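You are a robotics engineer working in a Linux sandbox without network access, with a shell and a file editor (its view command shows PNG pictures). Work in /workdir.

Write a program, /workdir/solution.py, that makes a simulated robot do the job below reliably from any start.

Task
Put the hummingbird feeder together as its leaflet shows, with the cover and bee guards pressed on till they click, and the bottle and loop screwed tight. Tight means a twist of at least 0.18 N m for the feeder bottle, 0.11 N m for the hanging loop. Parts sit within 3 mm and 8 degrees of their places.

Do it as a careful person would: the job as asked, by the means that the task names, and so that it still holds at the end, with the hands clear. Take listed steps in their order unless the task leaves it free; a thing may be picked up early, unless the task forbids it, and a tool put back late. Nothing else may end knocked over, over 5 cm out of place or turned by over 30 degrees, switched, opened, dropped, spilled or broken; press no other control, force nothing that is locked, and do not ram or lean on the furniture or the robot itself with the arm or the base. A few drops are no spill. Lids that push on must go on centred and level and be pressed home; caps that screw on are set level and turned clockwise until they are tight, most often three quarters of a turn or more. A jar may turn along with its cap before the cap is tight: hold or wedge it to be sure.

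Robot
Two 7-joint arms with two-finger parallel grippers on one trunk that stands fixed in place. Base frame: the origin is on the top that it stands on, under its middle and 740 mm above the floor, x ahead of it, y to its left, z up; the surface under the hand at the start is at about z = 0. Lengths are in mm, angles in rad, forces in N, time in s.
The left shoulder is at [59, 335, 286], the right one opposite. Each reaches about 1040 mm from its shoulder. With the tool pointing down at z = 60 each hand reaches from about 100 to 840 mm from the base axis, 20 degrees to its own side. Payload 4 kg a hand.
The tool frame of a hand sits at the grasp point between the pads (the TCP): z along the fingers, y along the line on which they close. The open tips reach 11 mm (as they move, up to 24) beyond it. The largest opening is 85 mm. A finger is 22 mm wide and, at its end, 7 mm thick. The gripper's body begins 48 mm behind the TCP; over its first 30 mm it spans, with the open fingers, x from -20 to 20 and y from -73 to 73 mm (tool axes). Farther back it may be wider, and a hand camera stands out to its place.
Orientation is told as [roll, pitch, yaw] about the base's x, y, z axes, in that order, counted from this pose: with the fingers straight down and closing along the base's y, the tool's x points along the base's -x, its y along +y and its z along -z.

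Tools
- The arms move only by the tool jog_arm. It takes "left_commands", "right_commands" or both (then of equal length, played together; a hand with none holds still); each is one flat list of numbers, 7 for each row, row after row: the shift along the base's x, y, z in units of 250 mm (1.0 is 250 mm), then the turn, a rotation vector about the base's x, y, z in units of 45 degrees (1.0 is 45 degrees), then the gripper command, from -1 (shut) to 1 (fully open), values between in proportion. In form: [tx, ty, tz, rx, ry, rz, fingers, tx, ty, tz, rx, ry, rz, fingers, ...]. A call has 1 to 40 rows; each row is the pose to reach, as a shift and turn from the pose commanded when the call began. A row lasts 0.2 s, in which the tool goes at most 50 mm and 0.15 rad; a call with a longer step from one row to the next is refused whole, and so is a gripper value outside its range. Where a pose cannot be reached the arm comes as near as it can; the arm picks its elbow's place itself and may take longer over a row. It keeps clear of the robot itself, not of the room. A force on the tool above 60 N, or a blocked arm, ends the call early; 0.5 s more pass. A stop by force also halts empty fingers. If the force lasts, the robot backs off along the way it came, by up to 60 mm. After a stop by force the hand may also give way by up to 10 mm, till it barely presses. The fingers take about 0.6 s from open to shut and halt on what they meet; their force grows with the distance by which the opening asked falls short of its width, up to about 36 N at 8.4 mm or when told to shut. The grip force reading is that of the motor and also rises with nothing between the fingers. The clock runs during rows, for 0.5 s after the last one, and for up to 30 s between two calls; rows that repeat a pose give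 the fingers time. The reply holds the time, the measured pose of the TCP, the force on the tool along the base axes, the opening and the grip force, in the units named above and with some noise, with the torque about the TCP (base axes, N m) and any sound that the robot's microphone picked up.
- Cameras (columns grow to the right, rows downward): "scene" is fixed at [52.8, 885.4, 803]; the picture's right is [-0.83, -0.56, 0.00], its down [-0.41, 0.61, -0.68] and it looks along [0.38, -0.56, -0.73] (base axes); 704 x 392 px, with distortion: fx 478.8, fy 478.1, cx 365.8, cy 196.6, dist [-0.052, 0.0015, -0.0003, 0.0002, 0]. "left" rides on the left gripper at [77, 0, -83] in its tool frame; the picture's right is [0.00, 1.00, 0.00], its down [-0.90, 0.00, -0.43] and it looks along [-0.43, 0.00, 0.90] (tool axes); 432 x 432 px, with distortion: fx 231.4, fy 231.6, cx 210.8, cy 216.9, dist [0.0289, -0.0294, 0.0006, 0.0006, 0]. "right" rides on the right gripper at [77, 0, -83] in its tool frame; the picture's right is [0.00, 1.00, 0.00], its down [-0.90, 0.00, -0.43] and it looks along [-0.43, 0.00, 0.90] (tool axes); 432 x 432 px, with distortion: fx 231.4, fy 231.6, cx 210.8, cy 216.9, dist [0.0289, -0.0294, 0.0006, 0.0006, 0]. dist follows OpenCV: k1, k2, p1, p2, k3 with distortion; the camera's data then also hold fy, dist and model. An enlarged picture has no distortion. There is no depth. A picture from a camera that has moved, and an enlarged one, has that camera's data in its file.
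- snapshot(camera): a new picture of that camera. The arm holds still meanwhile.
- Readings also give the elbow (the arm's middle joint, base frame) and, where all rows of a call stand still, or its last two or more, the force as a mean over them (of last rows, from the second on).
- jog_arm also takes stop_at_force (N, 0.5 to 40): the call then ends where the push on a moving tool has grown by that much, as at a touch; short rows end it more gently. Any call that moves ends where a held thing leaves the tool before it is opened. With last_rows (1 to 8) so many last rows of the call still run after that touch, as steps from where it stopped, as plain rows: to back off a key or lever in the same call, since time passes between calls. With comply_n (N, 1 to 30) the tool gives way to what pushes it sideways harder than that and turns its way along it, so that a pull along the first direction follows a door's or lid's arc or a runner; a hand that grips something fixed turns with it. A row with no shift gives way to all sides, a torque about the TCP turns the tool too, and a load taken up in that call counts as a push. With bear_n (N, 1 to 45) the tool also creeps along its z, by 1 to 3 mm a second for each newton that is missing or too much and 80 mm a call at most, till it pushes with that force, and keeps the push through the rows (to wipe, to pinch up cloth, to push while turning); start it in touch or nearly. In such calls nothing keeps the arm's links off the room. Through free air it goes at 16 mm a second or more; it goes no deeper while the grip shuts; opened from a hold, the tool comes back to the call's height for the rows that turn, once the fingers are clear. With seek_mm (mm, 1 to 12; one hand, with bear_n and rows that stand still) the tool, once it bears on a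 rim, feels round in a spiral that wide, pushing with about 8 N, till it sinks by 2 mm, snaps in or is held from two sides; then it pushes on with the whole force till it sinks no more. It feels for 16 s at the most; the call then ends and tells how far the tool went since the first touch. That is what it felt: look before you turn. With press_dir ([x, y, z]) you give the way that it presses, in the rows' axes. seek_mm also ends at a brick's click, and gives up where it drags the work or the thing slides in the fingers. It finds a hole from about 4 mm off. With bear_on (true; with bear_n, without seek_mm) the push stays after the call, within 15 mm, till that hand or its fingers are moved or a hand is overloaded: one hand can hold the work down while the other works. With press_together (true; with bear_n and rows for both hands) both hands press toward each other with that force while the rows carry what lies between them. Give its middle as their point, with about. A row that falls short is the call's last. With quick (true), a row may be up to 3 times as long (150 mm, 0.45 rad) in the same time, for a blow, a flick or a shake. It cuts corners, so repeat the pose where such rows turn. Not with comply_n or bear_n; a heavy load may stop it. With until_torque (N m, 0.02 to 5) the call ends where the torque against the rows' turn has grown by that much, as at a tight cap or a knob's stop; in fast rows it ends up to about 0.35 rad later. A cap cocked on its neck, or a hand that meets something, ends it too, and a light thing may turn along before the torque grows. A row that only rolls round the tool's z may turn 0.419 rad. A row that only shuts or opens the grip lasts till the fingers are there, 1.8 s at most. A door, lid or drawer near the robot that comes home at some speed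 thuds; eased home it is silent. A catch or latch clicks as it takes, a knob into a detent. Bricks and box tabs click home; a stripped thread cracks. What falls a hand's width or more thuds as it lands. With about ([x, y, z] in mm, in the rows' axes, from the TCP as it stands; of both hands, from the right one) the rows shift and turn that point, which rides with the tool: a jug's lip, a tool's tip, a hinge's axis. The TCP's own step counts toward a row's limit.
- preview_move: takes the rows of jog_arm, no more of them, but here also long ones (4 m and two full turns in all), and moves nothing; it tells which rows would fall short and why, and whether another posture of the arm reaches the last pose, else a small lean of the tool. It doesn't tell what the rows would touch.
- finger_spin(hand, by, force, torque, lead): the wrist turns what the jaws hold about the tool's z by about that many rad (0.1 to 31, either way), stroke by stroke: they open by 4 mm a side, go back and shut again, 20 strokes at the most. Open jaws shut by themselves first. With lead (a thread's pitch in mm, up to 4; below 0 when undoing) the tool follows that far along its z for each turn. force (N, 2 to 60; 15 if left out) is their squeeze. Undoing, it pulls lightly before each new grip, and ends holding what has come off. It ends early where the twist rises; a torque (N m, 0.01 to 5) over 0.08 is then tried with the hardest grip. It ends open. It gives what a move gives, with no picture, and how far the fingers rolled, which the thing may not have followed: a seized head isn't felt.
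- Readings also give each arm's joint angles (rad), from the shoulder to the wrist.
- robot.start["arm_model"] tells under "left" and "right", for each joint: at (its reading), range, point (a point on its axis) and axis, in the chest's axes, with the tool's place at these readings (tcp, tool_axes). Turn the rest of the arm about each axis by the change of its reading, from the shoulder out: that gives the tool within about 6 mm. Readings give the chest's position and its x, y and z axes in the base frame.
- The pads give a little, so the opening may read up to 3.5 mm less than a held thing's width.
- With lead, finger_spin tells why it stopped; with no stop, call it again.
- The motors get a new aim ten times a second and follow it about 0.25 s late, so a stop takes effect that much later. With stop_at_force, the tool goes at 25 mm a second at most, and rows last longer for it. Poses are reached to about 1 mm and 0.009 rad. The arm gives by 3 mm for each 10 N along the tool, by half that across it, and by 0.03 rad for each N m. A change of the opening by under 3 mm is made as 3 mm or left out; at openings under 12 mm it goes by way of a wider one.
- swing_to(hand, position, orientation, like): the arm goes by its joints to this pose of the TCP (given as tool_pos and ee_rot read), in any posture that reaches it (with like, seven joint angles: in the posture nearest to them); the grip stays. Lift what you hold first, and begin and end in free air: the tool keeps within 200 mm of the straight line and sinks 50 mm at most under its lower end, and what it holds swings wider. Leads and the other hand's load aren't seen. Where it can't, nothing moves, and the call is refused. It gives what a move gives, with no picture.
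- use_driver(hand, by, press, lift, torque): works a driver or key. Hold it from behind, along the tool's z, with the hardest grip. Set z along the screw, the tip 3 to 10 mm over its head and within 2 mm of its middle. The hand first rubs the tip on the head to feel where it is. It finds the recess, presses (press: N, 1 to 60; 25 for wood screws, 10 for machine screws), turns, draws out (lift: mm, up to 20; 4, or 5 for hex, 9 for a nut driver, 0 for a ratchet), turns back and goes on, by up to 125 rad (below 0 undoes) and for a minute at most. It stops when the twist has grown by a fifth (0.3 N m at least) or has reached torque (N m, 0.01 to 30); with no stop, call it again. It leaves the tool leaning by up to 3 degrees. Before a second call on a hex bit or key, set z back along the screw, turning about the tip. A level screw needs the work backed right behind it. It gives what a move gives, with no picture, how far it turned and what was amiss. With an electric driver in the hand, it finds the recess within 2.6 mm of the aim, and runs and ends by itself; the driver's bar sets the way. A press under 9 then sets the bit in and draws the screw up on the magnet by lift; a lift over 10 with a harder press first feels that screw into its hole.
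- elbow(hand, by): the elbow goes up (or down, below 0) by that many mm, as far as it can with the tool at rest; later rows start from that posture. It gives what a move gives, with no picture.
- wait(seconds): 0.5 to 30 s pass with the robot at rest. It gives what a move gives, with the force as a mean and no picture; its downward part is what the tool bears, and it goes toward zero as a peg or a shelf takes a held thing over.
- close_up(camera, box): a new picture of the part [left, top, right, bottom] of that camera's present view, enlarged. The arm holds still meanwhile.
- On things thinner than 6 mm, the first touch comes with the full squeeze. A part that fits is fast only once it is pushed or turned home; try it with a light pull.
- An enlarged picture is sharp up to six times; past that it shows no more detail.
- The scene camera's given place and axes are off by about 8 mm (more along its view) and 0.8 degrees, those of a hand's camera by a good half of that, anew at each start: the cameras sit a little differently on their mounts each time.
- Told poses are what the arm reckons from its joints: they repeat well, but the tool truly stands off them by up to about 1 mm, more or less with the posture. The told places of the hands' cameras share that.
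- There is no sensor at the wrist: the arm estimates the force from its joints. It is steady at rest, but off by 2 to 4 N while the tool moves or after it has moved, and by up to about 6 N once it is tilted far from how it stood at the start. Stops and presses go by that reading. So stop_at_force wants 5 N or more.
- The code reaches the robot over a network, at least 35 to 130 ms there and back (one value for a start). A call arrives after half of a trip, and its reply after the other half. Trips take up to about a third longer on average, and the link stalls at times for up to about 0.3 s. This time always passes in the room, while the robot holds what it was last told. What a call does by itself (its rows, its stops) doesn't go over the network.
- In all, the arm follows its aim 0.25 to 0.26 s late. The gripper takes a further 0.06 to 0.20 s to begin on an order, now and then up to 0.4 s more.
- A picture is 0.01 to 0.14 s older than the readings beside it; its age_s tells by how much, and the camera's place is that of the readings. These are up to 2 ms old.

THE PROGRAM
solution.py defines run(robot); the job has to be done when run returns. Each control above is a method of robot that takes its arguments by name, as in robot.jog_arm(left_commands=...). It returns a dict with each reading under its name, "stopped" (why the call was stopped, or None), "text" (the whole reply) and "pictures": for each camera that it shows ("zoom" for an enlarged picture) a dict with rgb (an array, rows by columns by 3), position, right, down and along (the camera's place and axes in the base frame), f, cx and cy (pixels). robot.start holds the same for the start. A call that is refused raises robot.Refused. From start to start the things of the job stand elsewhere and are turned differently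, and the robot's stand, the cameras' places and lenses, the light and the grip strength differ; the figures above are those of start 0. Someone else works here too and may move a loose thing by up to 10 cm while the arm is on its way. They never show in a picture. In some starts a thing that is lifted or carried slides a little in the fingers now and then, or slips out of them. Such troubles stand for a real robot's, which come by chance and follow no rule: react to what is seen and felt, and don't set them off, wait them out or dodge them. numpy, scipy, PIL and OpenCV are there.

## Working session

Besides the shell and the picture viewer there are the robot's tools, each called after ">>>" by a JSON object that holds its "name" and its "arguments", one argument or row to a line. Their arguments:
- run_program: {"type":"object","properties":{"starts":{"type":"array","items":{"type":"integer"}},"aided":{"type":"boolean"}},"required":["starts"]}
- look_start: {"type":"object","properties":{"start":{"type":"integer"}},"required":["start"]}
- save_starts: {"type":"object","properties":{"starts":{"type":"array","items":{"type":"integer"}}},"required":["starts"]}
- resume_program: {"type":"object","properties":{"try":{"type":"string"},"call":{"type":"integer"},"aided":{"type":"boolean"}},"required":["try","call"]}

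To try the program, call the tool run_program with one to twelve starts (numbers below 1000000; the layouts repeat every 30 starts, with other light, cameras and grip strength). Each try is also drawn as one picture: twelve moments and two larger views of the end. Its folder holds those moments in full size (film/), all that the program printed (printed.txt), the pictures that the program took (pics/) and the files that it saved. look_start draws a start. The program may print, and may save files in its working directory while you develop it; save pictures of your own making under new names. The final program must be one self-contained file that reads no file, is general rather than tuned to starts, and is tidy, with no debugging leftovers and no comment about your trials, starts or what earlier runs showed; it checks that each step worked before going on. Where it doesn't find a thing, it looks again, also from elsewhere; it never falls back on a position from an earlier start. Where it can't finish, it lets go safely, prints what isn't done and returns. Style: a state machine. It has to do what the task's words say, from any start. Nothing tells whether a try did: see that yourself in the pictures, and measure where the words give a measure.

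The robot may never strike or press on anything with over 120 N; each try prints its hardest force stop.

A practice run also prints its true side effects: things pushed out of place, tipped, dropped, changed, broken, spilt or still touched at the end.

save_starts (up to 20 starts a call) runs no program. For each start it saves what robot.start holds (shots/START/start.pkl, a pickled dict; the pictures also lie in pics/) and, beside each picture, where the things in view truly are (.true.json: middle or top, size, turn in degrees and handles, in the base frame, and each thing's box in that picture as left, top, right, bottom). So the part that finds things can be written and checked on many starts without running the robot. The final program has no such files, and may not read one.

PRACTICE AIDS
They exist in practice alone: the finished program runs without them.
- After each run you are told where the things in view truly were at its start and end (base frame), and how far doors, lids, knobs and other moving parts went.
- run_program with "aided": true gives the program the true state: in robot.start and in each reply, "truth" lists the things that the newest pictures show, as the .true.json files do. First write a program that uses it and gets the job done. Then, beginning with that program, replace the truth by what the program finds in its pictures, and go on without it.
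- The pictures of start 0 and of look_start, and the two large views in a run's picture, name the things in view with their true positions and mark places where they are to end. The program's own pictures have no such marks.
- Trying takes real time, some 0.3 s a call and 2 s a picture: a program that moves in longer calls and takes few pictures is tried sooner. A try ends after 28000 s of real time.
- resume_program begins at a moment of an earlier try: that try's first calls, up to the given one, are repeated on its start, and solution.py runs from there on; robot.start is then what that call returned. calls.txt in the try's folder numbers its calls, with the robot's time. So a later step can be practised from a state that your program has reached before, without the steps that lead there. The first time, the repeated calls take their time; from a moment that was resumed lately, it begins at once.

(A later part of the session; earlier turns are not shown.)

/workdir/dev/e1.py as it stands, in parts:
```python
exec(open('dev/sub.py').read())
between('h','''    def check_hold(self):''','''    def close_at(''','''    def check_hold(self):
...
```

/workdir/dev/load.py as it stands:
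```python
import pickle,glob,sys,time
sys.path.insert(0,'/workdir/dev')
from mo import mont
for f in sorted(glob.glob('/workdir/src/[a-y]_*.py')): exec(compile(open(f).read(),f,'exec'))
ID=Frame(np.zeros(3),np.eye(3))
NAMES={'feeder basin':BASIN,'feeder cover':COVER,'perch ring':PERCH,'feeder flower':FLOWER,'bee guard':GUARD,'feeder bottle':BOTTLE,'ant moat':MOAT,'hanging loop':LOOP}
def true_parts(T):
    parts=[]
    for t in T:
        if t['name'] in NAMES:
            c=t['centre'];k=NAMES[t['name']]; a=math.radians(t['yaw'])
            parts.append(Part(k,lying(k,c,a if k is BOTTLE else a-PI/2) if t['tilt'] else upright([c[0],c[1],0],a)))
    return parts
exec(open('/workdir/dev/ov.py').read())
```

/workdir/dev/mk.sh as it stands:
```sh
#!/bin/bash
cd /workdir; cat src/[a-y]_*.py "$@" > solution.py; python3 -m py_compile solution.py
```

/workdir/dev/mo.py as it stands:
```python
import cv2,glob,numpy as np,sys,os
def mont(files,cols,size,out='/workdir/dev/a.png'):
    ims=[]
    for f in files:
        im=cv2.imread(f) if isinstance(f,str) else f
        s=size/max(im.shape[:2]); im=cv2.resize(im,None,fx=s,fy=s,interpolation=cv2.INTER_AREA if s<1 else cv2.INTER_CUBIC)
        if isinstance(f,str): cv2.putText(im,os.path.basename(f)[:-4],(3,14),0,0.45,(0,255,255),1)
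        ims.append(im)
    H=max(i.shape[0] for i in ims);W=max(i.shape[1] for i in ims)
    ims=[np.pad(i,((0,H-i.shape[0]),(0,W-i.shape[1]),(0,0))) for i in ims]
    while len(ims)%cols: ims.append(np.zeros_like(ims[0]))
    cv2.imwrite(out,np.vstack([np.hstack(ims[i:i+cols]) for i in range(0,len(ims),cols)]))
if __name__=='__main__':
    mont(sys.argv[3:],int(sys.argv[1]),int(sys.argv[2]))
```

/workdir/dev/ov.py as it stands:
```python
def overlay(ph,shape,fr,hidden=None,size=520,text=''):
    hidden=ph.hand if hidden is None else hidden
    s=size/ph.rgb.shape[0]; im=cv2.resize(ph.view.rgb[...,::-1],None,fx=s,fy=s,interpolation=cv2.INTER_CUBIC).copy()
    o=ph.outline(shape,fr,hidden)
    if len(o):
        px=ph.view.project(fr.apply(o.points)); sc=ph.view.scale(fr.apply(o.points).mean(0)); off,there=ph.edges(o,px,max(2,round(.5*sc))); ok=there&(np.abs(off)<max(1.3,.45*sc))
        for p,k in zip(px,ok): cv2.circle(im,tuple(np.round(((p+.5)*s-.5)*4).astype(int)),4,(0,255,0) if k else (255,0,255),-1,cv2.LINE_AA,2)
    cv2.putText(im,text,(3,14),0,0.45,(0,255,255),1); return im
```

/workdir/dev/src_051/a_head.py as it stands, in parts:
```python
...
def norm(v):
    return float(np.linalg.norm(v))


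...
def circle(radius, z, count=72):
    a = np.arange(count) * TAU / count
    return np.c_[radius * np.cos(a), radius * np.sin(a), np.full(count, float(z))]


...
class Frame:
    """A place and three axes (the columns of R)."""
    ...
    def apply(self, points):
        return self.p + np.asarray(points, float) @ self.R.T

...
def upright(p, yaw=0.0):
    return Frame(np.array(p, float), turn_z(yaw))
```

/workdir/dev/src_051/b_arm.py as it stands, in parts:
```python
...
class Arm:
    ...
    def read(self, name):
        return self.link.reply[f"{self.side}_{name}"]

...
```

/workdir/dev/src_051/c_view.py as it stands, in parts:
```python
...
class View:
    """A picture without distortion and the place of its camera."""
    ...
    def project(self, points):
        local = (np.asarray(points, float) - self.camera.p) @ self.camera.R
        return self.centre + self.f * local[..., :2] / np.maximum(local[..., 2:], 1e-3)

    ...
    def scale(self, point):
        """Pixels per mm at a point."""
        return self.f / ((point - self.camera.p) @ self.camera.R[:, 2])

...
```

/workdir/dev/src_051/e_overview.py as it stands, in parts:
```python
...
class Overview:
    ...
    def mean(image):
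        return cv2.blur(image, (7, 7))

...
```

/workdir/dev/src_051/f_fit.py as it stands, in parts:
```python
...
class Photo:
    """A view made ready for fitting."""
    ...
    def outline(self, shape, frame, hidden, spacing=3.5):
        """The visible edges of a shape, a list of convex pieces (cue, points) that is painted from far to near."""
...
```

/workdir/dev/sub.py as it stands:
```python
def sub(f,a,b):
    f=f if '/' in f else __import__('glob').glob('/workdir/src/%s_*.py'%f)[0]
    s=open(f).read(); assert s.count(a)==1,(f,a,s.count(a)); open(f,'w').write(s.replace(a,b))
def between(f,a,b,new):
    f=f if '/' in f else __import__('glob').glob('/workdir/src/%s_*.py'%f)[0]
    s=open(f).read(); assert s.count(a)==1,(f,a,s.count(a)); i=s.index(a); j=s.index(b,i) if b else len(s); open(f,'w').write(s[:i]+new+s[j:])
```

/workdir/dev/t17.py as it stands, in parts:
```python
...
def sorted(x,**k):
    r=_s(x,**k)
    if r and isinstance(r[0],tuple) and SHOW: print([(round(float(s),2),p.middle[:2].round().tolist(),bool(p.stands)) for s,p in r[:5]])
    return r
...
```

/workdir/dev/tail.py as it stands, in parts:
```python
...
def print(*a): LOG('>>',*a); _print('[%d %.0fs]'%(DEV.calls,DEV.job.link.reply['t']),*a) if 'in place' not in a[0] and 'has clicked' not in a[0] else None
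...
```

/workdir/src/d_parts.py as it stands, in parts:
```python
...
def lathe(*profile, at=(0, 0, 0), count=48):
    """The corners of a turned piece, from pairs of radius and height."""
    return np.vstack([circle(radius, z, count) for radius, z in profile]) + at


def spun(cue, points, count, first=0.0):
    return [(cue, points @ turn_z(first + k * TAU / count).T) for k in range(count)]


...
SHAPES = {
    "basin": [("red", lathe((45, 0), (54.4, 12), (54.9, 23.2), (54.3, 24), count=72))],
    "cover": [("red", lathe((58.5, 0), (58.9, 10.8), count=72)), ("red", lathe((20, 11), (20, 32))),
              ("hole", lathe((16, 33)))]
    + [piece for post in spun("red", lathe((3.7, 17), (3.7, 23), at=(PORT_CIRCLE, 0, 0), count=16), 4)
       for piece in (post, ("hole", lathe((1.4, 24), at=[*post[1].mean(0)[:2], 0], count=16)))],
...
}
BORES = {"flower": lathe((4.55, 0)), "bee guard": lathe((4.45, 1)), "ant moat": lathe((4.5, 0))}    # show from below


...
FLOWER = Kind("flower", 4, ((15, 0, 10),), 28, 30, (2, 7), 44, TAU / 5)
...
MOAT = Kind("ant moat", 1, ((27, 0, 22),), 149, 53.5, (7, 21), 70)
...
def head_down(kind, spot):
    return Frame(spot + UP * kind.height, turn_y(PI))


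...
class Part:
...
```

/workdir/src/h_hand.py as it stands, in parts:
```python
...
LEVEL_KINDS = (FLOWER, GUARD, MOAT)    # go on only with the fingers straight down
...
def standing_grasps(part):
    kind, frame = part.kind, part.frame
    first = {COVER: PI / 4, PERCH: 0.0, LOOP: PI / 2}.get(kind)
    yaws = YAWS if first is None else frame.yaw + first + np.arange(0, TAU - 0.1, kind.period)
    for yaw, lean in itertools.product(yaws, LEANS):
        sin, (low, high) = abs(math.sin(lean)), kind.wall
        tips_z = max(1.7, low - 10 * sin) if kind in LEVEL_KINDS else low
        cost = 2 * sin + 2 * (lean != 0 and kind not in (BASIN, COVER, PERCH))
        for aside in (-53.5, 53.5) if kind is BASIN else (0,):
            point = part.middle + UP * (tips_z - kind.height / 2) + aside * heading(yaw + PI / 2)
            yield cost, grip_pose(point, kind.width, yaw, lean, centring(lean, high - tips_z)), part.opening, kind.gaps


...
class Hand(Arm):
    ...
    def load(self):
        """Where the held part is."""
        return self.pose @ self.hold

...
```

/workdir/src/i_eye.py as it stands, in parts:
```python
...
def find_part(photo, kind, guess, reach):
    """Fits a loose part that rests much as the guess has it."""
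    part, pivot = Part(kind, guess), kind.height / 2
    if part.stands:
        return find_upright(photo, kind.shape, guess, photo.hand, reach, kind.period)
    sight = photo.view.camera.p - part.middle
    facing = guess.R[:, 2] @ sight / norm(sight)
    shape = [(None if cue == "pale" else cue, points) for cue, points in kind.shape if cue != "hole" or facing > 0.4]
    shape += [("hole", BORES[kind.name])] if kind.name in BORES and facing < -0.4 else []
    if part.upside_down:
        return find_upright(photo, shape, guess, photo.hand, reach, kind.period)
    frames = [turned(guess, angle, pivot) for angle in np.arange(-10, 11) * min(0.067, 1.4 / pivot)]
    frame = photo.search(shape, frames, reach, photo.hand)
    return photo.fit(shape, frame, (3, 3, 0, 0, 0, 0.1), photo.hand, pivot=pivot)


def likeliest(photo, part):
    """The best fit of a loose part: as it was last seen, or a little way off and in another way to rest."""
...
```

```bash
cd /workdir && n=$(grep -n "TURN_OVER" runs/052_start3/log.txt | head -1 | cut -d: -f1); sed -n "$((n-4)),$((n+24))p" runs/052_start3/log.txt | cut -c1-170; echo; n=$(grep -n "TURN_OVER" runs/052_start8/log.txt | head -1 | cut -d: -f1); sed -n "$((n-4)),$((n+34))p" runs/052_start8/log.txt | cut -c1-170; cat dev/rb.py; cat dev/gtest.py | head -40
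```

```text
   reached left [361.9 274.5  25.6] twist -0.87 lean -0 cost 0.0
  #109 t154 l jog 2  [361.9, 274.8, 67.3] F [0.1, 0.6, -0.2] g 50.4 J [ 0.7  0.5  0.8  2.3 -0.7  0.6 -1.5]
  #110 t158 l jog 14 st8 [362.6, 274.6, 26.0] F [-0.3, -0.4, 0.5] g 50.4 J [ 0.6  0.6  0.6  2.3 -0.9  0.4 -1.3]
  #111 t159 l jog 3  [362.5, 274.4, 25.8] F [-0.3, -0.5, 0.7] g 29.6 J [ 0.6  0.6  0.6  2.3 -0.9  0.4 -1.3]
== TURN_OVER flower real 207
  #113 t168 l jog 40  [411.1, 62.9, 340.3] F [0.4, 0.3, -1.0] g 29.6 J [ 0.7  0.1  0.4  1.8 -0.6  1.1  1.4]
  #114 t170 l jog 9  [400.5, 0.2, 339.7] F [-1.5, -0.6, -1.2] g 29.6 J [ 0.2  0.6  0.2  2.2 -1.6  1.7  2.8]
   reached left [400.   0. 340.] twist -3.94 lean 90 cost 0.0
  #116 t177 r jog 30  [399.2, -152.0, 340.4] F [1.1, 3.4, -0.6] g 43.6 J [-0.3  0.6  0.1  2.1 -1.2  1.7  2.8]
   reached right [400.  -41.8 340.3] twist -2.27 lean 90 cost 0.0
  #117 t181 r jog 13  [399.6, -152.4, 340.6] F [1.0, 2.6, -1.0] g 43.6 J [-1.2  1.5 -1.7  2.1 -0.   0.6  3.1] Rm None
  #118 t182 r jog 3  [398.2, -84.1, 340.4] F [0.6, 1.3, -1.6] g 43.6 J [-1.   1.6 -1.7  2.2  0.2  0.4  2.9] Rm None
  #119 t185 r jog 14 st8 [399.3, -42.9, 340.0] F [1.3, 0.8, -0.6] g 43.6 J [-0.9  1.6 -1.7  2.2  0.4  0.3  2.7] Rm None
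  #120 t187 r jog 3  [400.4, -45.3, 339.4] F [0.5, -4.4, -0.6] g 0.0 J [-0.9  1.6 -1.7  2.2  0.4  0.3  2.7] Rm [0.63, -2.84, -0.78]
  #121 t189 r jog 3  [399.1, -42.4, 340.4] F [2.0, 1.1, -0.8] g 44.0 J [-0.9  1.6 -1.7  2.2  0.4  0.3  2.7] Rm [1.73, 0.02, -0.82]
  #122 t190 r jog 3  [399.1, -92.3, 340.0] F [1.0, 2.1, -1.4] g 44.0 J [-1.   1.6 -1.8  2.2  0.4  0.4  2.7] Rm None
>> turn_over: the fingers did not get a good hold of the flower
== RECOVER flower real 238
  #123 t191 r jog 3  [399.3, -92.4, 340.1] F [1.3, 2.0, -1.3] g 44.0 J [-1.   1.6 -1.8  2.2  0.4  0.4  2.7]
  #124 t194 r jog 13  [399.3, -152.5, 339.8] F [0.6, 3.0, -1.6] g 44.0 J [-1.2  1.4 -1.5  2.1 -0.3  0.7  1.8]
  #126 t201 r jog 29  [249.1, -650.6, 430.1] F [0.0, 1.1, -0.7] g 84.8 J [-1.9  0.5 -1.6  1.3  0.5  1.8  2. ]
  #127 t203 r elb 0  [249.3, -650.4, 430.1] F [-0.3, 1.0, -1.0] g 84.8 J [-1.5  0.2 -0.6  1.3  0.1  1.7  2.5]
   reached right [ 250. -650.  430.] twist -0.57 lean -0 cost 0.0
  #129 t208 l jog 20  [403.4, 271.5, 75.5] F [-0.4, 0.2, -1.4] g 29.6 J [ 0.4  0.5  0.3  2.2 -0.2  0.5  1.1]
   reached left [403.6 270.6  28.8] twist -4.02 lean 0 cost 0.7
  #130 t209 l jog 2  [403.9, 271.3, 47.9] F [0.1, 0.0, 0.1] g 29.6 J [ 0.3  0.6  0.2  2.2 -0.3  0.4  1.2]
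  #131 t213 l jog 14 st6 [403.9, 270.7, 25.0] F [-1.1, -0.1, 0.1] g 29.6 J [ 0.3  0.6  0.2  2.2 -0.3  0.4  1.2] STOP14
     foot [403.8 269.5   9.2]
  #132 t214 l jog 2  [404.0, 270.8, 25.0] F [-0.9, -0.1, -0.3] g 29.6 J [ 0.3  0.6  0.2  2.2 -0.3  0.4  1.2]

   reached left [287.2 134.3  25.6] twist -1.38 lean -0 cost 0.0
  #110 t161 l jog 2  [287.6, 134.7, 67.4] F [0.0, -0.9, -0.7] g 49.7 J [ 1.   0.4  0.3  2.3 -0.4  0.4 -1.4]
  #111 t164 l jog 14 st8 [288.1, 134.1, 25.2] F [0.0, -0.4, 1.5] g 49.7 J [ 0.9  0.6  0.2  2.3 -0.5  0.3 -1.3]
  #112 t166 l jog 3  [288.1, 134.0, 25.4] F [0.0, -0.2, 1.9] g 29.6 J [ 0.9  0.6  0.2  2.3 -0.5  0.3 -1.3]
== TURN_OVER flower real 219
  #114 t174 l jog 40  [392.9, 11.0, 339.9] F [-0.4, -1.3, -4.4] g 29.6 J [ 0.1  0.3  0.1  2.1 -1.4  1.2  2.4]
  #115 t176 l jog 4  [400.6, 0.1, 340.1] F [-0.1, 0.6, -4.8] g 29.6 J [ 0.   0.6 -0.   2.2 -1.6  1.5  2.8]
   reached left [400.   0. 340.] twist -3.94 lean 90 cost 0.0
  #117 t182 r jog 29  [399.0, -150.6, 340.7] F [2.5, -6.0, 2.4] g 43.9 J [-0.3  0.6  0.1  2.1 -1.2  1.7  2.8]
   reached right [399.7 -41.1 340.4] twist -2.28 lean 90 cost 0.0
  #118 t186 r jog 13  [399.4, -150.4, 340.7] F [4.6, -6.2, 1.3] g 43.9 J [-1.2  1.5 -1.7  2.1 -0.   0.6  3.1] Rm None
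  #119 t187 r jog 3  [399.0, -81.8, 340.5] F [3.6, -6.3, 2.3] g 43.9 J [-1.   1.5 -1.7  2.2  0.2  0.4  2.8] Rm None
  #120 t191 r jog 14 st8 [399.0, -40.7, 340.1] F [3.5, -7.3, 2.3] g 43.9 J [-0.8  1.6 -1.7  2.2  0.4  0.3  2.6] Rm None
  #121 t192 r jog 3  [398.9, -40.8, 340.6] F [3.5, -6.5, 4.8] g 29.9 J [-0.8  1.6 -1.7  2.2  0.4  0.3  2.6] Rm [3.54, -6.68, 3.96]
  #122 t194 l jog 3  [400.4, 0.1, 339.9] F [0.4, 0.7, -4.2] g 43.7 J [ 0.   0.6 -0.   2.2 -1.6  1.5  2.8] Rm [4.13, -6.97, 3.25]
  #123 t195 l jog 4  [400.8, 110.5, 340.3] F [-0.8, -2.8, -4.9] g 43.7 J [-0.2  0.6  0.1  2.2 -1.3  1.7  2.8] Rm None
  #124 t198 r jog 13  [399.4, -41.0, 340.0] F [4.5, -6.0, 3.1] g 29.9 J [-0.9  1.4 -1.6  2.2 -0.3  0.3  1.8] Rm None
  #126 t207 l jog 40  [543.5, 416.4, 369.8] F [0.8, -0.9, 1.0] g 85.3 J [ 0.3  0.5  1.   1.1 -0.4  1.7 -1.7]
  #127 t210 l jog 12  [502.9, 640.0, 370.0] F [2.2, 0.1, -0.6] g 85.3 J [-0.2  0.7  1.1  0.9 -0.7  1.8 -2.3]
   reached left [502.5 639.9 370. ] twist -0.50 lean -0 cost 0.0
  #129 t215 r jog 20  [402.7, 190.5, 74.9] F [0.5, -1.2, 1.1] g 29.9 J [ 0.7  1.  -0.6  1.1  0.5  1.2  0.8]
   reached right [404.  190.   28.8] twist -2.04 lean 0 cost 0.6
  #130 t216 r jog 2  [403.3, 190.5, 47.7] F [-0.9, -0.7, 0.8] g 29.9 J [ 0.7  1.1 -0.6  1.1  0.5  1.1  0.8]
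  #131 t220 r jog 13 st6 [403.3, 190.9, 25.6] F [0.4, -0.9, 2.1] g 29.9 J [ 0.7  1.1 -0.6  1.1  0.6  1.1  0.8] STOP13
     foot [404.1 190.4  -0.2]
  #132 t221 r jog 2  [403.2, 191.0, 25.6] F [0.3, -0.9, 1.8] g 29.9 J [ 0.7  1.1 -0.6  1.1  0.6  1.1  0.8]
  #133 t222 r jog 3  [403.1, 191.1, 26.1] F [-0.3, -0.2, 1.0] g 43.7 J [ 0.7  1.1 -0.6  1.1  0.6  1.1  0.8]
  #134 t223 r jog 2  [403.3, 191.0, 71.4] F [-1.0, -0.4, 0.9] g 43.7 J [ 0.7  1.  -0.6  1.1  0.5  1.2  0.8]
  #136 t232 r jog 39  [249.1, -649.9, 430.1] F [-0.1, -0.3, 0.2] g 84.8 J [-1.   0.1 -0.   1.3  0.   1.7  2.6]
   reached right [ 250. -650.  430.] twist -0.56 lean -0 cost 0.0
  #137 preview left hand would fall short: row 23 (row 23: joint 6, 7 at its end (1 is at the shoulder); short by 9.0 mm and 5.707 rad; another posture of the arm reaches
  #139 t241 l jog 40  [410.6, 201.0, 370.1] F [0.6, 2.3, 0.7] g 60.1 J [ 0.3  0.2  0.1  1.5 -0.2  1.6  1.9]
  #140 t243 l jog 6  [410.1, 201.0, 153.4] F [-0.8, 0.0, 0.1] g 60.1 J [ 0.3  0.4  0.1  1.9 -0.3  0.9  2.1]
   reached left [410.2 200.9 153.9] twist -4.88 lean 10 cost 18.7
   fit #141.4 sup 0.85 len 106 reach 12 [403.4 187.4   0. ] moved [-0.8 -3.   0. ] yaw 12.3 0.1s
   fit #141.5 sup 0.00 len 0 reach 12 [404.1 190.4  10. ] moved [0. 0. 0.] yaw -0.0 0.0s
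   fit #142.6 sup 0.85 len 106 reach 8 [403.4 187.5   0. ] moved [-0.8 -2.9  0. ] yaw -59.6 0.0s
   fit #142.7 sup 0.84 len 106 reach 22 [403.4 187.5   0. ] moved [-0.8 -2.9  0. ] yaw 12.3 0.1s
   fit #142.8 sup 0.00 len 0 reach 22 [404.1 190.4  10. ] moved [0. 0. 0.] yaw -0.0 0.0s
exec(open('/workdir/dev/load.py').read())
import os
np.set_printoptions(precision=1,suppress=True,linewidth=200)
class R: pass
def load_run(run):
    D=pickle.load(open('/workdir/runs/%s/data.pkl'%run,'rb'))
    wide=[p for p in D['photos'] if p['side']=='left' and 'dist' in p['pic'] and p['pic']['position'][2]>385]
    D['sweeps']=[wide[k:k+18] for k in range(0,len(wide)-17,18)]
    D['right']=[p for p in D['photos'] if p['side']=='right'][:8]
    D['err']=Frame(*D['error'])
    return D
def cached(name,f):
    name='/workdir/dev/cache_%s.pkl'%name
    if not os.path.exists(name): pickle.dump(f(),open(name,'wb'))
    return pickle.load(open(name,'rb'))
def clouds_of(D,run,k):
    views=[View(p['pic'],D['err']) for p in D['sweeps'][k]]
    return views,cached('%s_%d'%(run,k),lambda:depth_clouds(views[:10])+depth_clouds(views[10:]))
def rebuild(run,k=0,feeder=None):
    D=load_run(run); r=R(); r.start=D['start']; link=Link(r); b=Bench()
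    if feeder: feeder(b.feeder)
    views,clouds=clouds_of(D,run,k)
    if D['right']:
        D['rclouds']=cached(run+'_r',lambda:depth_clouds([View(p['pic'],ORIGIN) for p in D['right']]))
        b.far_side=[points[(points[:, 1] < -100) & (points[:, 2] > 65)] for points in D['rclouds']]
    b.read(views,table_colour(views),clouds)
    return D,b,Hand(link,'left',b),Hand(link,'right',b),views,clouds
def draw(b,name='/workdir/dev/a.png',extra=(),room=None):
    s=1.0; im=np.full((int(900*s),int(1450*s),3),255,np.uint8)
    def px(x,y): return (int((800-y)*s),int((830-x)*s))
    for i in range(0,b.margins.shape[0],2):
        for j in range(0,b.margins.shape[1],2):
            if b.margins[i,j]>0: cv2.circle(im,px(MAP_LOW[0]+j*CELL,MAP_LOW[1]+i*CELL),3,(225,225,225),-1)
    for x,y,r,t in (b.room if room is None else room):
        c=cv2.applyColorMap(np.uint8([[min(255,t)]]),cv2.COLORMAP_JET)[0,0]
        cv2.circle(im,px(x,y),int(r*s),tuple(int(v) for v in c),-1)
    for p in b.parts+b.feeder.parts():
        for x,y,r,t in p.columns(): cv2.circle(im,px(x,y),int(r*s),(0,0,0),1)
    for x,y in extra: cv2.drawMarker(im,px(x,y),(255,0,255),0,10)
    for v in range(0,801,100): cv2.putText(im,str(v),px(v,795),0,0.4,(0,0,0))
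    for v in range(-600,801,100): cv2.putText(im,str(v),px(-55,v),0,0.4,(0,0,0))
    if name: cv2.imwrite(name,im)
    return im
exec(open('/workdir/dev/load.py').read())
np.set_printoptions(precision=2,suppress=True,linewidth=200)
S=pickle.load(open(sys.argv[1] if len(sys.argv)>1 else 'dev/gset.pkl','rb')); rng=np.random.default_rng(0); bad=0; t0=time.time(); n=0
for k,s in enumerate(S):
    if s['t']['tilt']<10 and k%3: continue
    ph=Photo(View(s['pic'],Frame(*s['err']),s['gap']),s['gains']); part=Part(GUARD,upright([*(s['t']['centre'][:2]+rng.normal(0,2,2)),0]))
    f=likeliest(ph,part); p=Part(GUARD,f.frame); tilt=math.degrees(math.acos(np.clip(f.frame.R[2,2],-1,1))); n+=1
    wrong=abs(tilt-s['t']['tilt'])>10; bad+=wrong
    if wrong or s['t']['tilt']>10 or f.support<0.8: print(s['run'],s['call'],s['t']['tilt'],s['t']['yaw'],'-> tilt %.0f bearing %.0f sup %.2f len %.0f'%(tilt,math.degrees(p.bearing),f.support,f.length),p.middle-s['t']['centre'],'WRONG'*wrong)
print(n,bad,(time.time()-t0)/n)
```

```bash
cd /workdir && python - <<'E'
import pickle,cv2,numpy as np
rows=[]
for s,calls in ((3,[105,137,145,183]),(8,[106,141,145,149]),(12,[106,142,146,150])):
    d=pickle.load(open(f'runs/052_start{s}/data.pkl','rb'))
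    ph={p['call']:p for p in d['photos']}
    rows.append(np.hstack([cv2.resize(ph[c]['pic']['rgb'][...,::-1],(330,330),interpolation=cv2.INTER_AREA) for c in calls]))
cv2.imwrite('dev/a.png',np.vstack(rows))
E
```

```text
(no output)
```

View /workdir/dev/a.png

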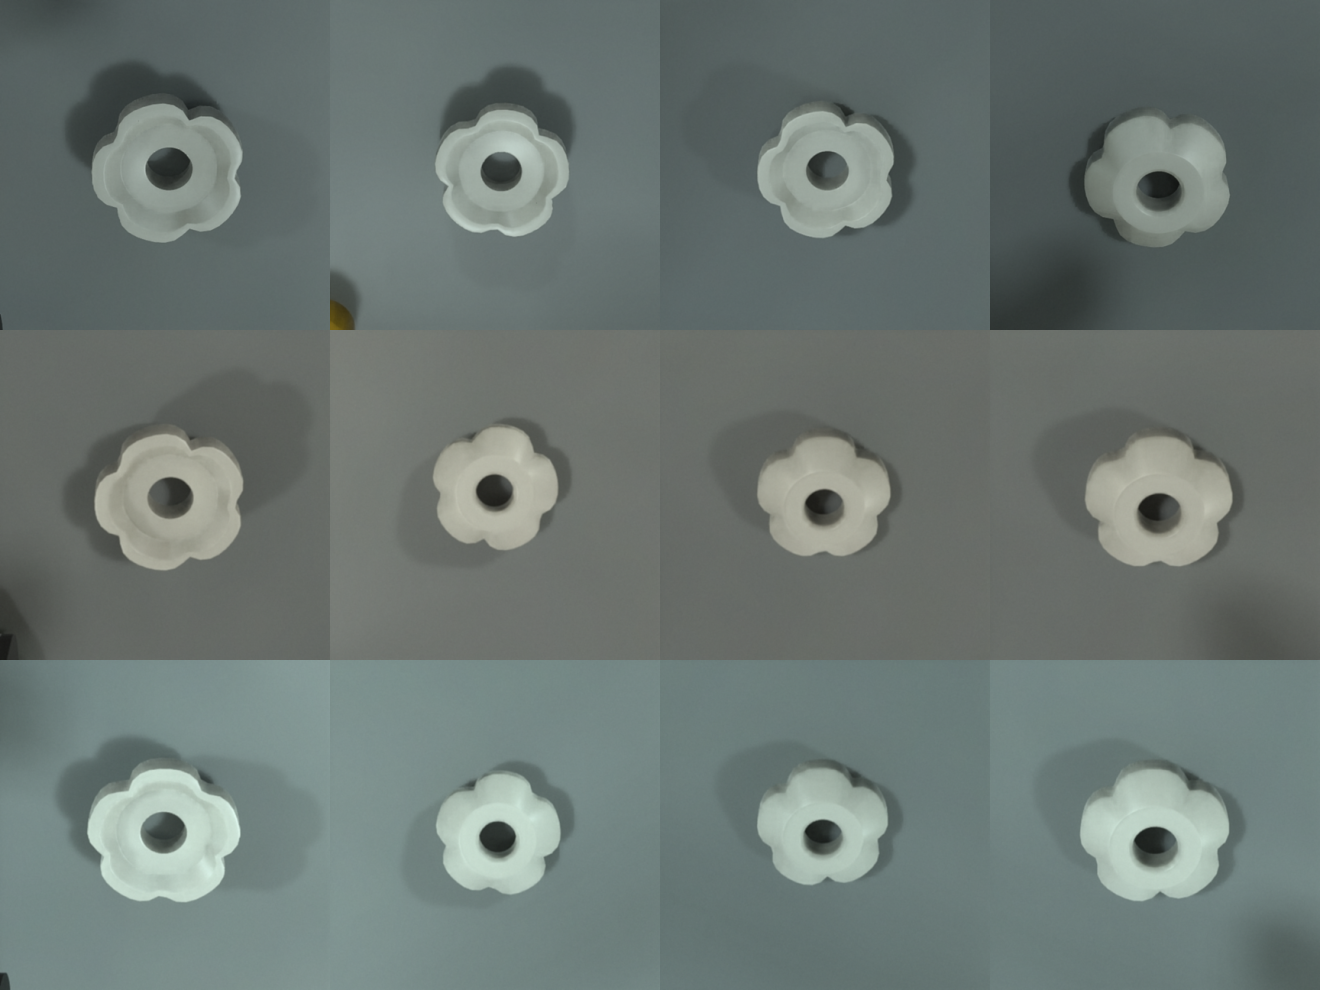

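```bash
cd /workdir && python - <<'E'
exec(open('dev/sub.py').read())
sub('d','''BORES = {"flower": lathe((4.55, 0)), "bee guard": lathe((4.45, 1)), "ant moat": lathe((4.5, 0))}    # show from below
''','''UNDERSIDES = {    # how the parts that may come to rest upside down look from their foot
    "flower": spun(None, lathe((8.3, 8.5), (8.3, 10), at=(6.8, 0, 0)), 5)
    + spun("white", lathe((8.3, 8), at=(6.8, 0, 0)), 5) + [("white", lathe((9, 0))), ("hole", lathe((4.55, 0)))],
    "bee guard": SHAPES["bee guard"][:1] + [("hole", lathe((4.45, 1)))],
    "ant moat": SHAPES["ant moat"][:1] + [("hole", lathe((4.5, 0)))],
}
''')
sub('i','''    shape += [("hole", BORES[kind.name])] if kind.name in BORES and facing < -0.4 else []
''','''    if facing < -0.4:
        shape = UNDERSIDES.get(kind.name, shape)
''')
sub('h','''        sin, (low, high) = abs(math.sin(lean)), kind.wall
        tips_z = max(1.7, low - 10 * sin) if kind in LEVEL_KINDS else low
''','''        sin, (low, high) = abs(math.sin(lean)), kind.wall
        tips_z = max(1.7, low - 10 * sin) if kind in LEVEL_KINDS else low
        if part.upside_down:    # it is widest at its rim
            tips_z = 0.7
''')
E
cat dev/load.py; ls runs/*/data.pkl | wc -l
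cat > dev/fset.py <<'E'
exec(open('/workdir/dev/load.py').read())
import glob
S=[]
for f in sorted(glob.glob('/workdir/runs/0[3-5]*/data.pkl'))[-60:]:
    try: D=pickle.load(open(f,'rb'))
    except Exception as e: continue
    if D['gains'] is None: continue
    for p in D['photos']:
        if p['side']!='left' or 'dist' in p['pic'] and p['pic']['position'][2]>385 or p['held']: continue
        v=View(p['pic'],Frame(*D['error']),p['gap'])
        for t in p['truth']:
            if t['name'] in('feeder flower','ant moat') and t['centre'][2]<14:
                px=v.project(np.array([t['centre']]))[0]; n=len(v.rgb); sc=v.scale(np.array(t['centre']))
                want=n/2/(18+(15 if 'flower' in t['name'] else 27))
                if norm(px-n/2)<n*0.12 and 0.8<sc/want<1.2:
                    S.append(dict(run=f.split('/')[-2],call=p['call'],pic=p['pic'],err=D['error'],gains=D['gains'],gap=p['gap'],t=t))
pickle.dump(S,open('/workdir/dev/fset.pkl','wb')); print(len(S))
E
cat > dev/ftest.py <<'E'
exec(open('/workdir/dev/load.py').read())
np.set_printoptions(precision=1,suppress=True,linewidth=200)
S=pickle.load(open('dev/fset.pkl','rb')); rng=np.random.default_rng(0); ups={}
for s in S:
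    kind=FLOWER if 'flower' in s['t']['name'] else MOAT
    ph=Photo(View(s['pic'],Frame(*s['err']),s['gap']),s['gains']); spot=np.r_[s['t']['centre'][:2]+rng.normal(0,2,2),0]
    a,b=[find_part(ph,kind,g,10) for g in (upright(spot),head_down(kind,spot))]
    down=s['t']['tilt']>90
    res=[Part(kind,likeliest(ph,Part(kind,g)).frame) for g in (upright(spot),head_down(kind,spot))]
    wrong=[r.upside_down!=down for r in res]
    if not down: ups.setdefault(kind.name,[]).append((a.support,b.support))
    sight=ph.view.camera.p-s['t']['centre']
    if down or any(wrong) or a.support<0.9 or b.support>0.9: print(s['run'],s['call'],kind.name,s['t']['tilt'],'up %.2f %3.0f down %.2f %3.0f'%(a.support,a.length,b.support,b.length),'view %.0f'%math.degrees(math.acos(sight[2]/norm(sight))),res[0].middle-s['t']['centre'],'WRONG'*any(wrong),wrong if any(wrong) else '')
for k,v in ups.items(): v=np.array(v); print(k,len(v),np.percentile(v,[0,5,50,95,100],axis=0).T.round(2).tolist())
E
dev/mk.sh; python dev/fset.py && python dev/ftest.py | tail -60
```

```text
import pickle,glob,sys,time
sys.path.insert(0,'/workdir/dev')
from mo import mont
for f in sorted(glob.glob('/workdir/src/[a-y]_*.py')): exec(compile(open(f).read(),f,'exec'))
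ID=Frame(np.zeros(3),np.eye(3))
NAMES={'feeder basin':BASIN,'feeder cover':COVER,'perch ring':PERCH,'feeder flower':FLOWER,'bee guard':GUARD,'feeder bottle':BOTTLE,'ant moat':MOAT,'hanging loop':LOOP}
def true_parts(T):
    parts=[]
    for t in T:
        if t['name'] in NAMES:
            c=t['centre'];k=NAMES[t['name']]; a=math.radians(t['yaw'])
            parts.append(Part(k,lying(k,c,a if k is BOTTLE else a-PI/2) if t['tilt'] else upright([c[0],c[1],0],a)))
    return parts
exec(open('/workdir/dev/ov.py').read())
93
397
051_start102 634 ant moat 180 up 0.45  96 down 0.94 178 view 24 [-0.7 -0.6  0. ]  
051_start102 675 ant moat 180 up 0.44  94 down 0.94 177 view 24 [-0.6 -0.5  0. ]  
051_start102 716 ant moat 180 up 0.48 102 down 0.99 187 view 24 [-1.  -0.8  0. ]  
051_start102 757 ant moat 180 up 0.46  98 down 0.95 180 view 24 [-1.  -0.4  0. ]  
051_start102 798 ant moat 180 up 0.46  97 down 0.95 180 view 24 [-0.9 -0.6  0. ]  
051_start102 839 ant moat 180 up 0.46  97 down 0.95 180 view 24 [-0.8 -0.5  0. ]  
051_start102 880 ant moat 180 up 0.46  97 down 0.94 178 view 24 [-0.7 -0.7  0. ]  
051_start102 921 ant moat 180 up 0.46  98 down 0.94 178 view 24 [-0.7 -0.8  0. ]  
051_start102 962 ant moat 180 up 0.45  96 down 0.95 180 view 24 [-0.7 -0.6  0. ]  
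051_start102 1003 ant moat 180 up 0.46  97 down 0.93 176 view 24 [-0.7 -0.6  0. ]  
051_start102 1043 ant moat 180 up 0.44  93 down 0.92 174 view 24 [-0.8 -0.4  0. ]  
051_start102 1084 ant moat 180 up 0.45  96 down 0.93 176 view 24 [-0.7 -0.5  0. ]  
051_start102 1125 ant moat 180 up 0.46  98 down 0.96 181 view 24 [-0.8 -0.8  0. ]  
051_start102 1167 ant moat 180 up 0.44  94 down 0.95 179 view 24 [-0.9 -0.7  0. ]  
051_start102 1208 ant moat 180 up 0.45  96 down 0.94 177 view 24 [-0.8 -0.4  0. ]  
051_start102 1249 ant moat 180 up 0.44  93 down 0.96 181 view 24 [-0.8 -0.6  0. ]  
051_start102 1290 ant moat 180 up 0.47  99 down 0.93 176 view 24 [-0.8 -0.4  0. ]  
051_start102 1330 ant moat 180 up 0.48 101 down 0.96 182 view 24 [-0.7 -0.6  0. ]  
051_start102 1371 ant moat 180 up 0.45  95 down 0.95 179 view 24 [-0.8 -0.6  0. ]  
051_start102 1411 ant moat 180 up 0.46  97 down 0.94 178 view 24 [-0.9 -1.   0. ]  
051_start102 1453 ant moat 180 up 0.45  96 down 0.94 177 view 24 [-0.8 -0.5  0. ]  
051_start102 1493 ant moat 180 up 0.48 102 down 0.94 177 view 24 [-0.8 -0.6  0. ]  
051_start102 1534 ant moat 180 up 0.43  91 down 0.94 178 view 24 [-0.8 -0.5  0. ]  
051_start102 1574 ant moat 180 up 0.46  97 down 0.94 177 view 24 [-0.9 -0.7  0. ]  
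051_start102 1615 ant moat 180 up 0.46  99 down 0.94 178 view 24 [-1.  -0.5  0. ]  
051_start102 1656 ant moat 180 up 0.50 106 down 0.97 184 view 24 [-1.  -0.6  0. ]  
052_start12 142 flower 180 up 0.83 103 down 0.68  81 view 13 [ 0.2 -0.8  0. ] WRONG [np.True_, np.True_]
052_start12 143 flower 180 up 0.85 104 down 0.69  82 view 13 [ 0.2 -0.8  0. ] WRONG [np.True_, np.True_]
052_start12 146 flower 180 up 0.82  99 down 0.63  73 view 27 [ 1.6 -1.8  0. ] WRONG [np.True_, np.True_]
052_start12 147 flower 180 up 0.82  98 down 0.66  76 view 27 [ 1.6 -1.8  0. ] WRONG [np.True_, np.True_]
052_start12 150 flower 180 up 0.79  94 down 0.57  65 view 26 [ 1.7 -1.6  0. ] WRONG [np.True_, np.True_]
052_start12 151 flower 180 up 0.77  94 down 0.56  64 view 26 [ 1.7 -1.6  0. ] WRONG [np.True_, np.True_]
052_start12 221 ant moat 180 up 0.44  92 down 0.93 176 view 12 [-0.2  0.5  0. ]  
052_start12 222 ant moat 180 up 0.43  91 down 0.91 171 view 12 [-0.2  0.6  0. ]  
052_start12 225 ant moat 180 up 0.46  96 down 1.00 192 view 26 [-0.4  0.6  0. ]  
052_start12 226 ant moat 180 up 0.45  94 down 1.00 192 view 26 [-0.3  0.6  0. ]  
052_start12 229 ant moat 180 up 0.47 100 down 0.99 188 view 25 [-0.5  0.4  0. ]  
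052_start12 230 ant moat 180 up 0.47 100 down 0.99 188 view 25 [-0.5  0.4  0. ]  
052_start3 183 flower 180 up 0.68  83 down 0.65  74 view 26 [-0.1  0.8  0. ] WRONG [np.True_, np.False_]
052_start3 184 flower 180 up 0.68  83 down 0.61  69 view 26 [-0.1  0.8  0. ] WRONG [np.True_, np.True_]
052_start3 221 ant moat 180 up 0.42  89 down 0.91 171 view 11 [-1.  -0.5  0. ]  
052_start3 222 ant moat 180 up 0.42  89 down 0.91 171 view 11 [-1.  -0.5  0. ]  
052_start3 225 ant moat 180 up 0.50 105 down 0.99 191 view 24 [-1.3 -0.4  0. ]  
052_start3 226 ant moat 180 up 0.48 101 down 1.00 192 view 24 [-1.3 -0.4  0. ]  
052_start3 229 ant moat 180 up 0.51 110 down 0.99 187 view 23 [-1.1 -0.7  0. ]  
052_start3 230 ant moat 180 up 0.51 109 down 0.98 184 view 23 [-1.1 -0.7  0. ]  
052_start8 141 flower 180 up 0.85 107 down 0.75  89 view 11 [-1.6 -1.6  0. ] WRONG [np.True_, np.True_]
052_start8 142 flower 180 up 0.85 107 down 0.77  91 view 11 [-1.6 -1.5 -0. ] WRONG [np.True_, np.True_]
052_start8 145 flower 180 up 0.82 101 down 0.73  85 view 25 [ 0.2 -2.2 -0. ] WRONG [np.True_, np.True_]
052_start8 146 flower 180 up 0.82 101 down 0.72  84 view 25 [ 0.2 -2.2  0. ] WRONG [np.True_, np.True_]
052_start8 149 flower 180 up 0.72  88 down 0.64  73 view 25 [-0.1 -2.3  0. ] WRONG [np.True_, np.True_]
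052_start8 150 flower 180 up 0.71  86 down 0.66  75 view 25 [-0.2 -2.3  0. ] WRONG [np.True_, np.True_]
052_start8 222 ant moat 180 up 0.43  91 down 0.94 176 view 11 [-0.5 -0.3  0. ]  
052_start8 223 ant moat 180 up 0.41  88 down 0.95 178 view 11 [-0.6 -0.3  0. ]  
052_start8 226 ant moat 180 up 0.47  98 down 1.00 192 view 24 [-0.5 -0.5  0. ]  
052_start8 227 ant moat 180 up 0.46  96 down 1.00 192 view 24 [-0.6 -0.6  0. ]  
052_start8 230 ant moat 180 up 0.48 103 down 0.98 185 view 24 [-0.8 -0.6  0. ]  
052_start8 231 ant moat 180 up 0.50 106 down 0.98 184 view 24 [-0.8 -0.6  0. ]  
flower 271 [[0.92, 0.98, 0.99, 1.0, 1.0], [0.29, 0.33, 0.38, 0.44, 0.51]]
ant moat 65 [[0.87, 0.93, 0.99, 1.0, 1.0], [0.39, 0.41, 0.46, 0.53, 0.62]]
```

```bash
cd /workdir && cat > dev/fview.py <<'E'
exec(open('/workdir/dev/load.py').read())
S=[s for s in pickle.load(open('dev/fset.pkl','rb')) if 'flower' in s['t']['name'] and s['t']['tilt']>90][::2]
ims=[]
for s in S[:6]:
    ph=Photo(View(s['pic'],Frame(*s['err']),s['gap']),s['gains']); spot=np.r_[s['t']['centre'][:2],0]
    f=find_part(ph,FLOWER,head_down(FLOWER,spot),10)
    o=ph.outline(UNDERSIDES['flower'],f.frame,ph.hand); px=ph.view.project(f.frame.apply(o.points))
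    n=len(ph.rgb); k=800/n; im=cv2.resize(ph.view.rgb[...,::-1],None,fx=k,fy=k,interpolation=cv2.INTER_CUBIC)
    for p in px: cv2.circle(im,tuple(np.round((p+.5)*k-.5).astype(int)),1,(0,0,255),-1)
    c=np.round(px.mean(0)*k).astype(int); ims.append(im[c[1]-220:c[1]+220,c[0]-220:c[0]+220]); print(f.support)
cv2.imwrite('dev/a.png',np.vstack([np.hstack(ims[:3]),np.hstack(ims[3:])]))
E
python dev/fview.py
```

```text
0.6789473684210526
0.6335078534031413
0.5767441860465117
0.6572769953051644
0.7552083333333334
0.7448979591836735
```

View /workdir/dev/a.png

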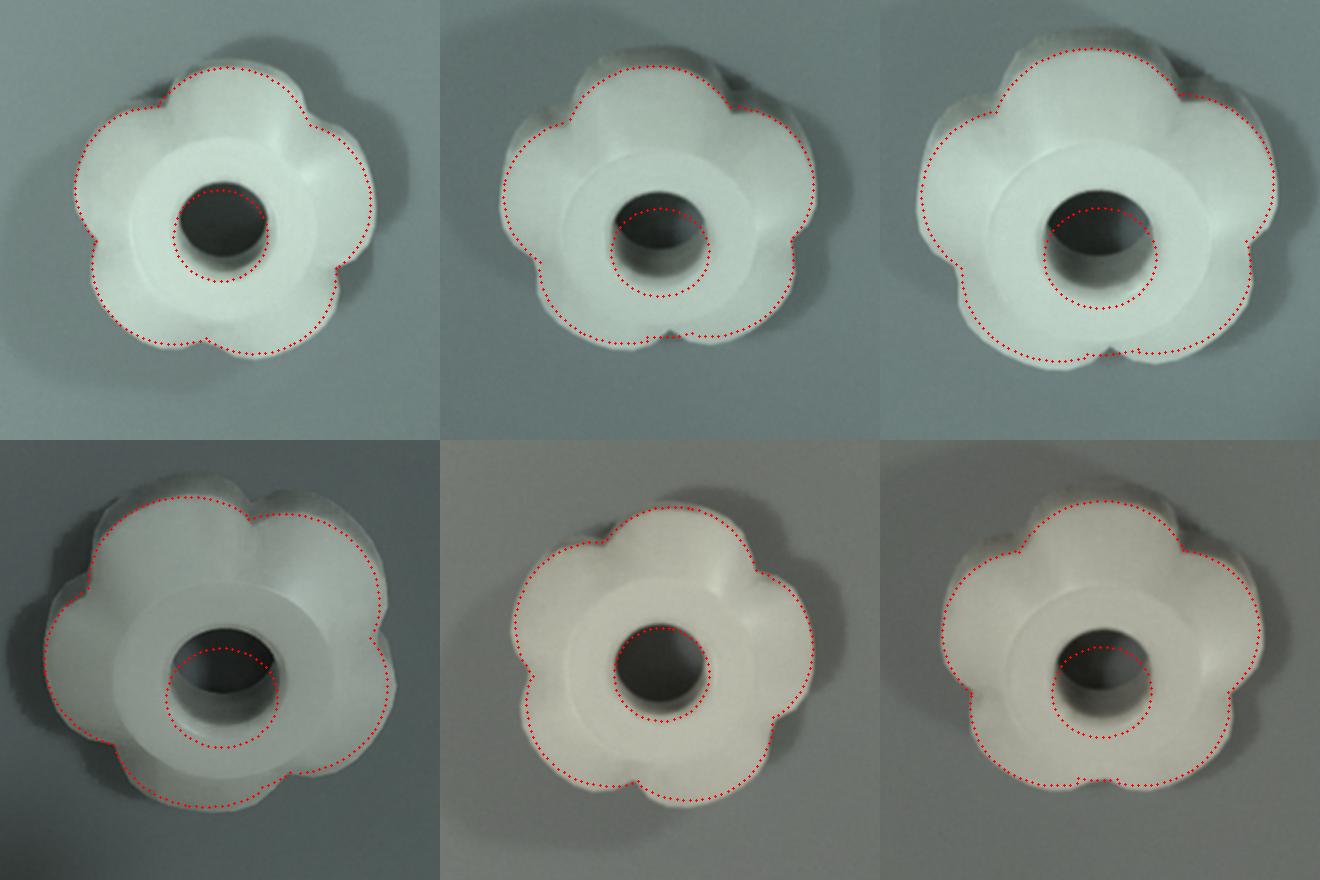

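```bash
cd /workdir && cat > dev/fgrid.py <<'E'
exec(open('/workdir/dev/load.py').read())
A=[s for s in pickle.load(open('dev/fset.pkl','rb')) if 'flower' in s['t']['name']]
S=[s for s in A if s['t']['tilt']>90][::2]; U=[s for s in A if s['t']['tilt']<10][::12]
mk=lambda S:[(Photo(View(s['pic'],Frame(*s['err']),s['gap']),s['gains']),np.r_[s['t']['centre'][:2],0],s) for s in S]
S,U=mk(S),mk(U)
for pz in (4,5,6):
  for hz,hr in ((0,4.55),(0.8,4.5),(0.8,4.3)):
    UNDERSIDES['flower']=spun(None, lathe((8.3, pz+1), (8.3, 10), at=(6.8, 0, 0)), 5)+spun("white", lathe((8.3, pz), at=(6.8, 0, 0)), 5) + [("hole", lathe((hr, hz)))]
    F=[find_part(ph,FLOWER,head_down(FLOWER,spot),10) for ph,spot,s in S]; G=[find_part(ph,FLOWER,head_down(FLOWER,spot),10).support for ph,spot,s in U]
    print(pz,hz,hr,np.round([f.support for f in F],2),'upright ones: mean %.2f max %.2f'%(np.mean(G),max(G)))
E
python dev/fgrid.py
```

```text
4 0 4.55 [0.91 0.98 0.99 1.   0.9  0.98 1.  ] upright ones: mean 0.71 max 0.81
4 0.8 4.5 [0.92 0.98 0.99 0.99 0.89 0.98 1.  ] upright ones: mean 0.71 max 0.82
4 0.8 4.3 [0.89 0.99 0.99 1.   0.9  0.98 1.  ] upright ones: mean 0.72 max 0.83
5 0 4.55 [0.87 0.91 0.92 0.91 0.9  0.9  0.91] upright ones: mean 0.59 max 0.76
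5 0.8 4.5 [0.9  0.98 0.99 0.99 0.89 0.98 0.99] upright ones: mean 0.59 max 0.77
5 0.8 4.3 [0.9  0.98 0.99 0.99 0.89 0.98 1.  ] upright ones: mean 0.59 max 0.78
6 0 4.55 [0.84 0.81 0.82 0.83 0.87 0.82 0.82] upright ones: mean 0.48 max 0.64
6 0.8 4.5 [0.89 0.92 0.95 0.88 0.9  0.9  0.92] upright ones: mean 0.48 max 0.65
6 0.8 4.3 [0.91 0.91 0.93 0.9  0.91 0.91 0.93] upright ones: mean 0.49 max 0.66
```

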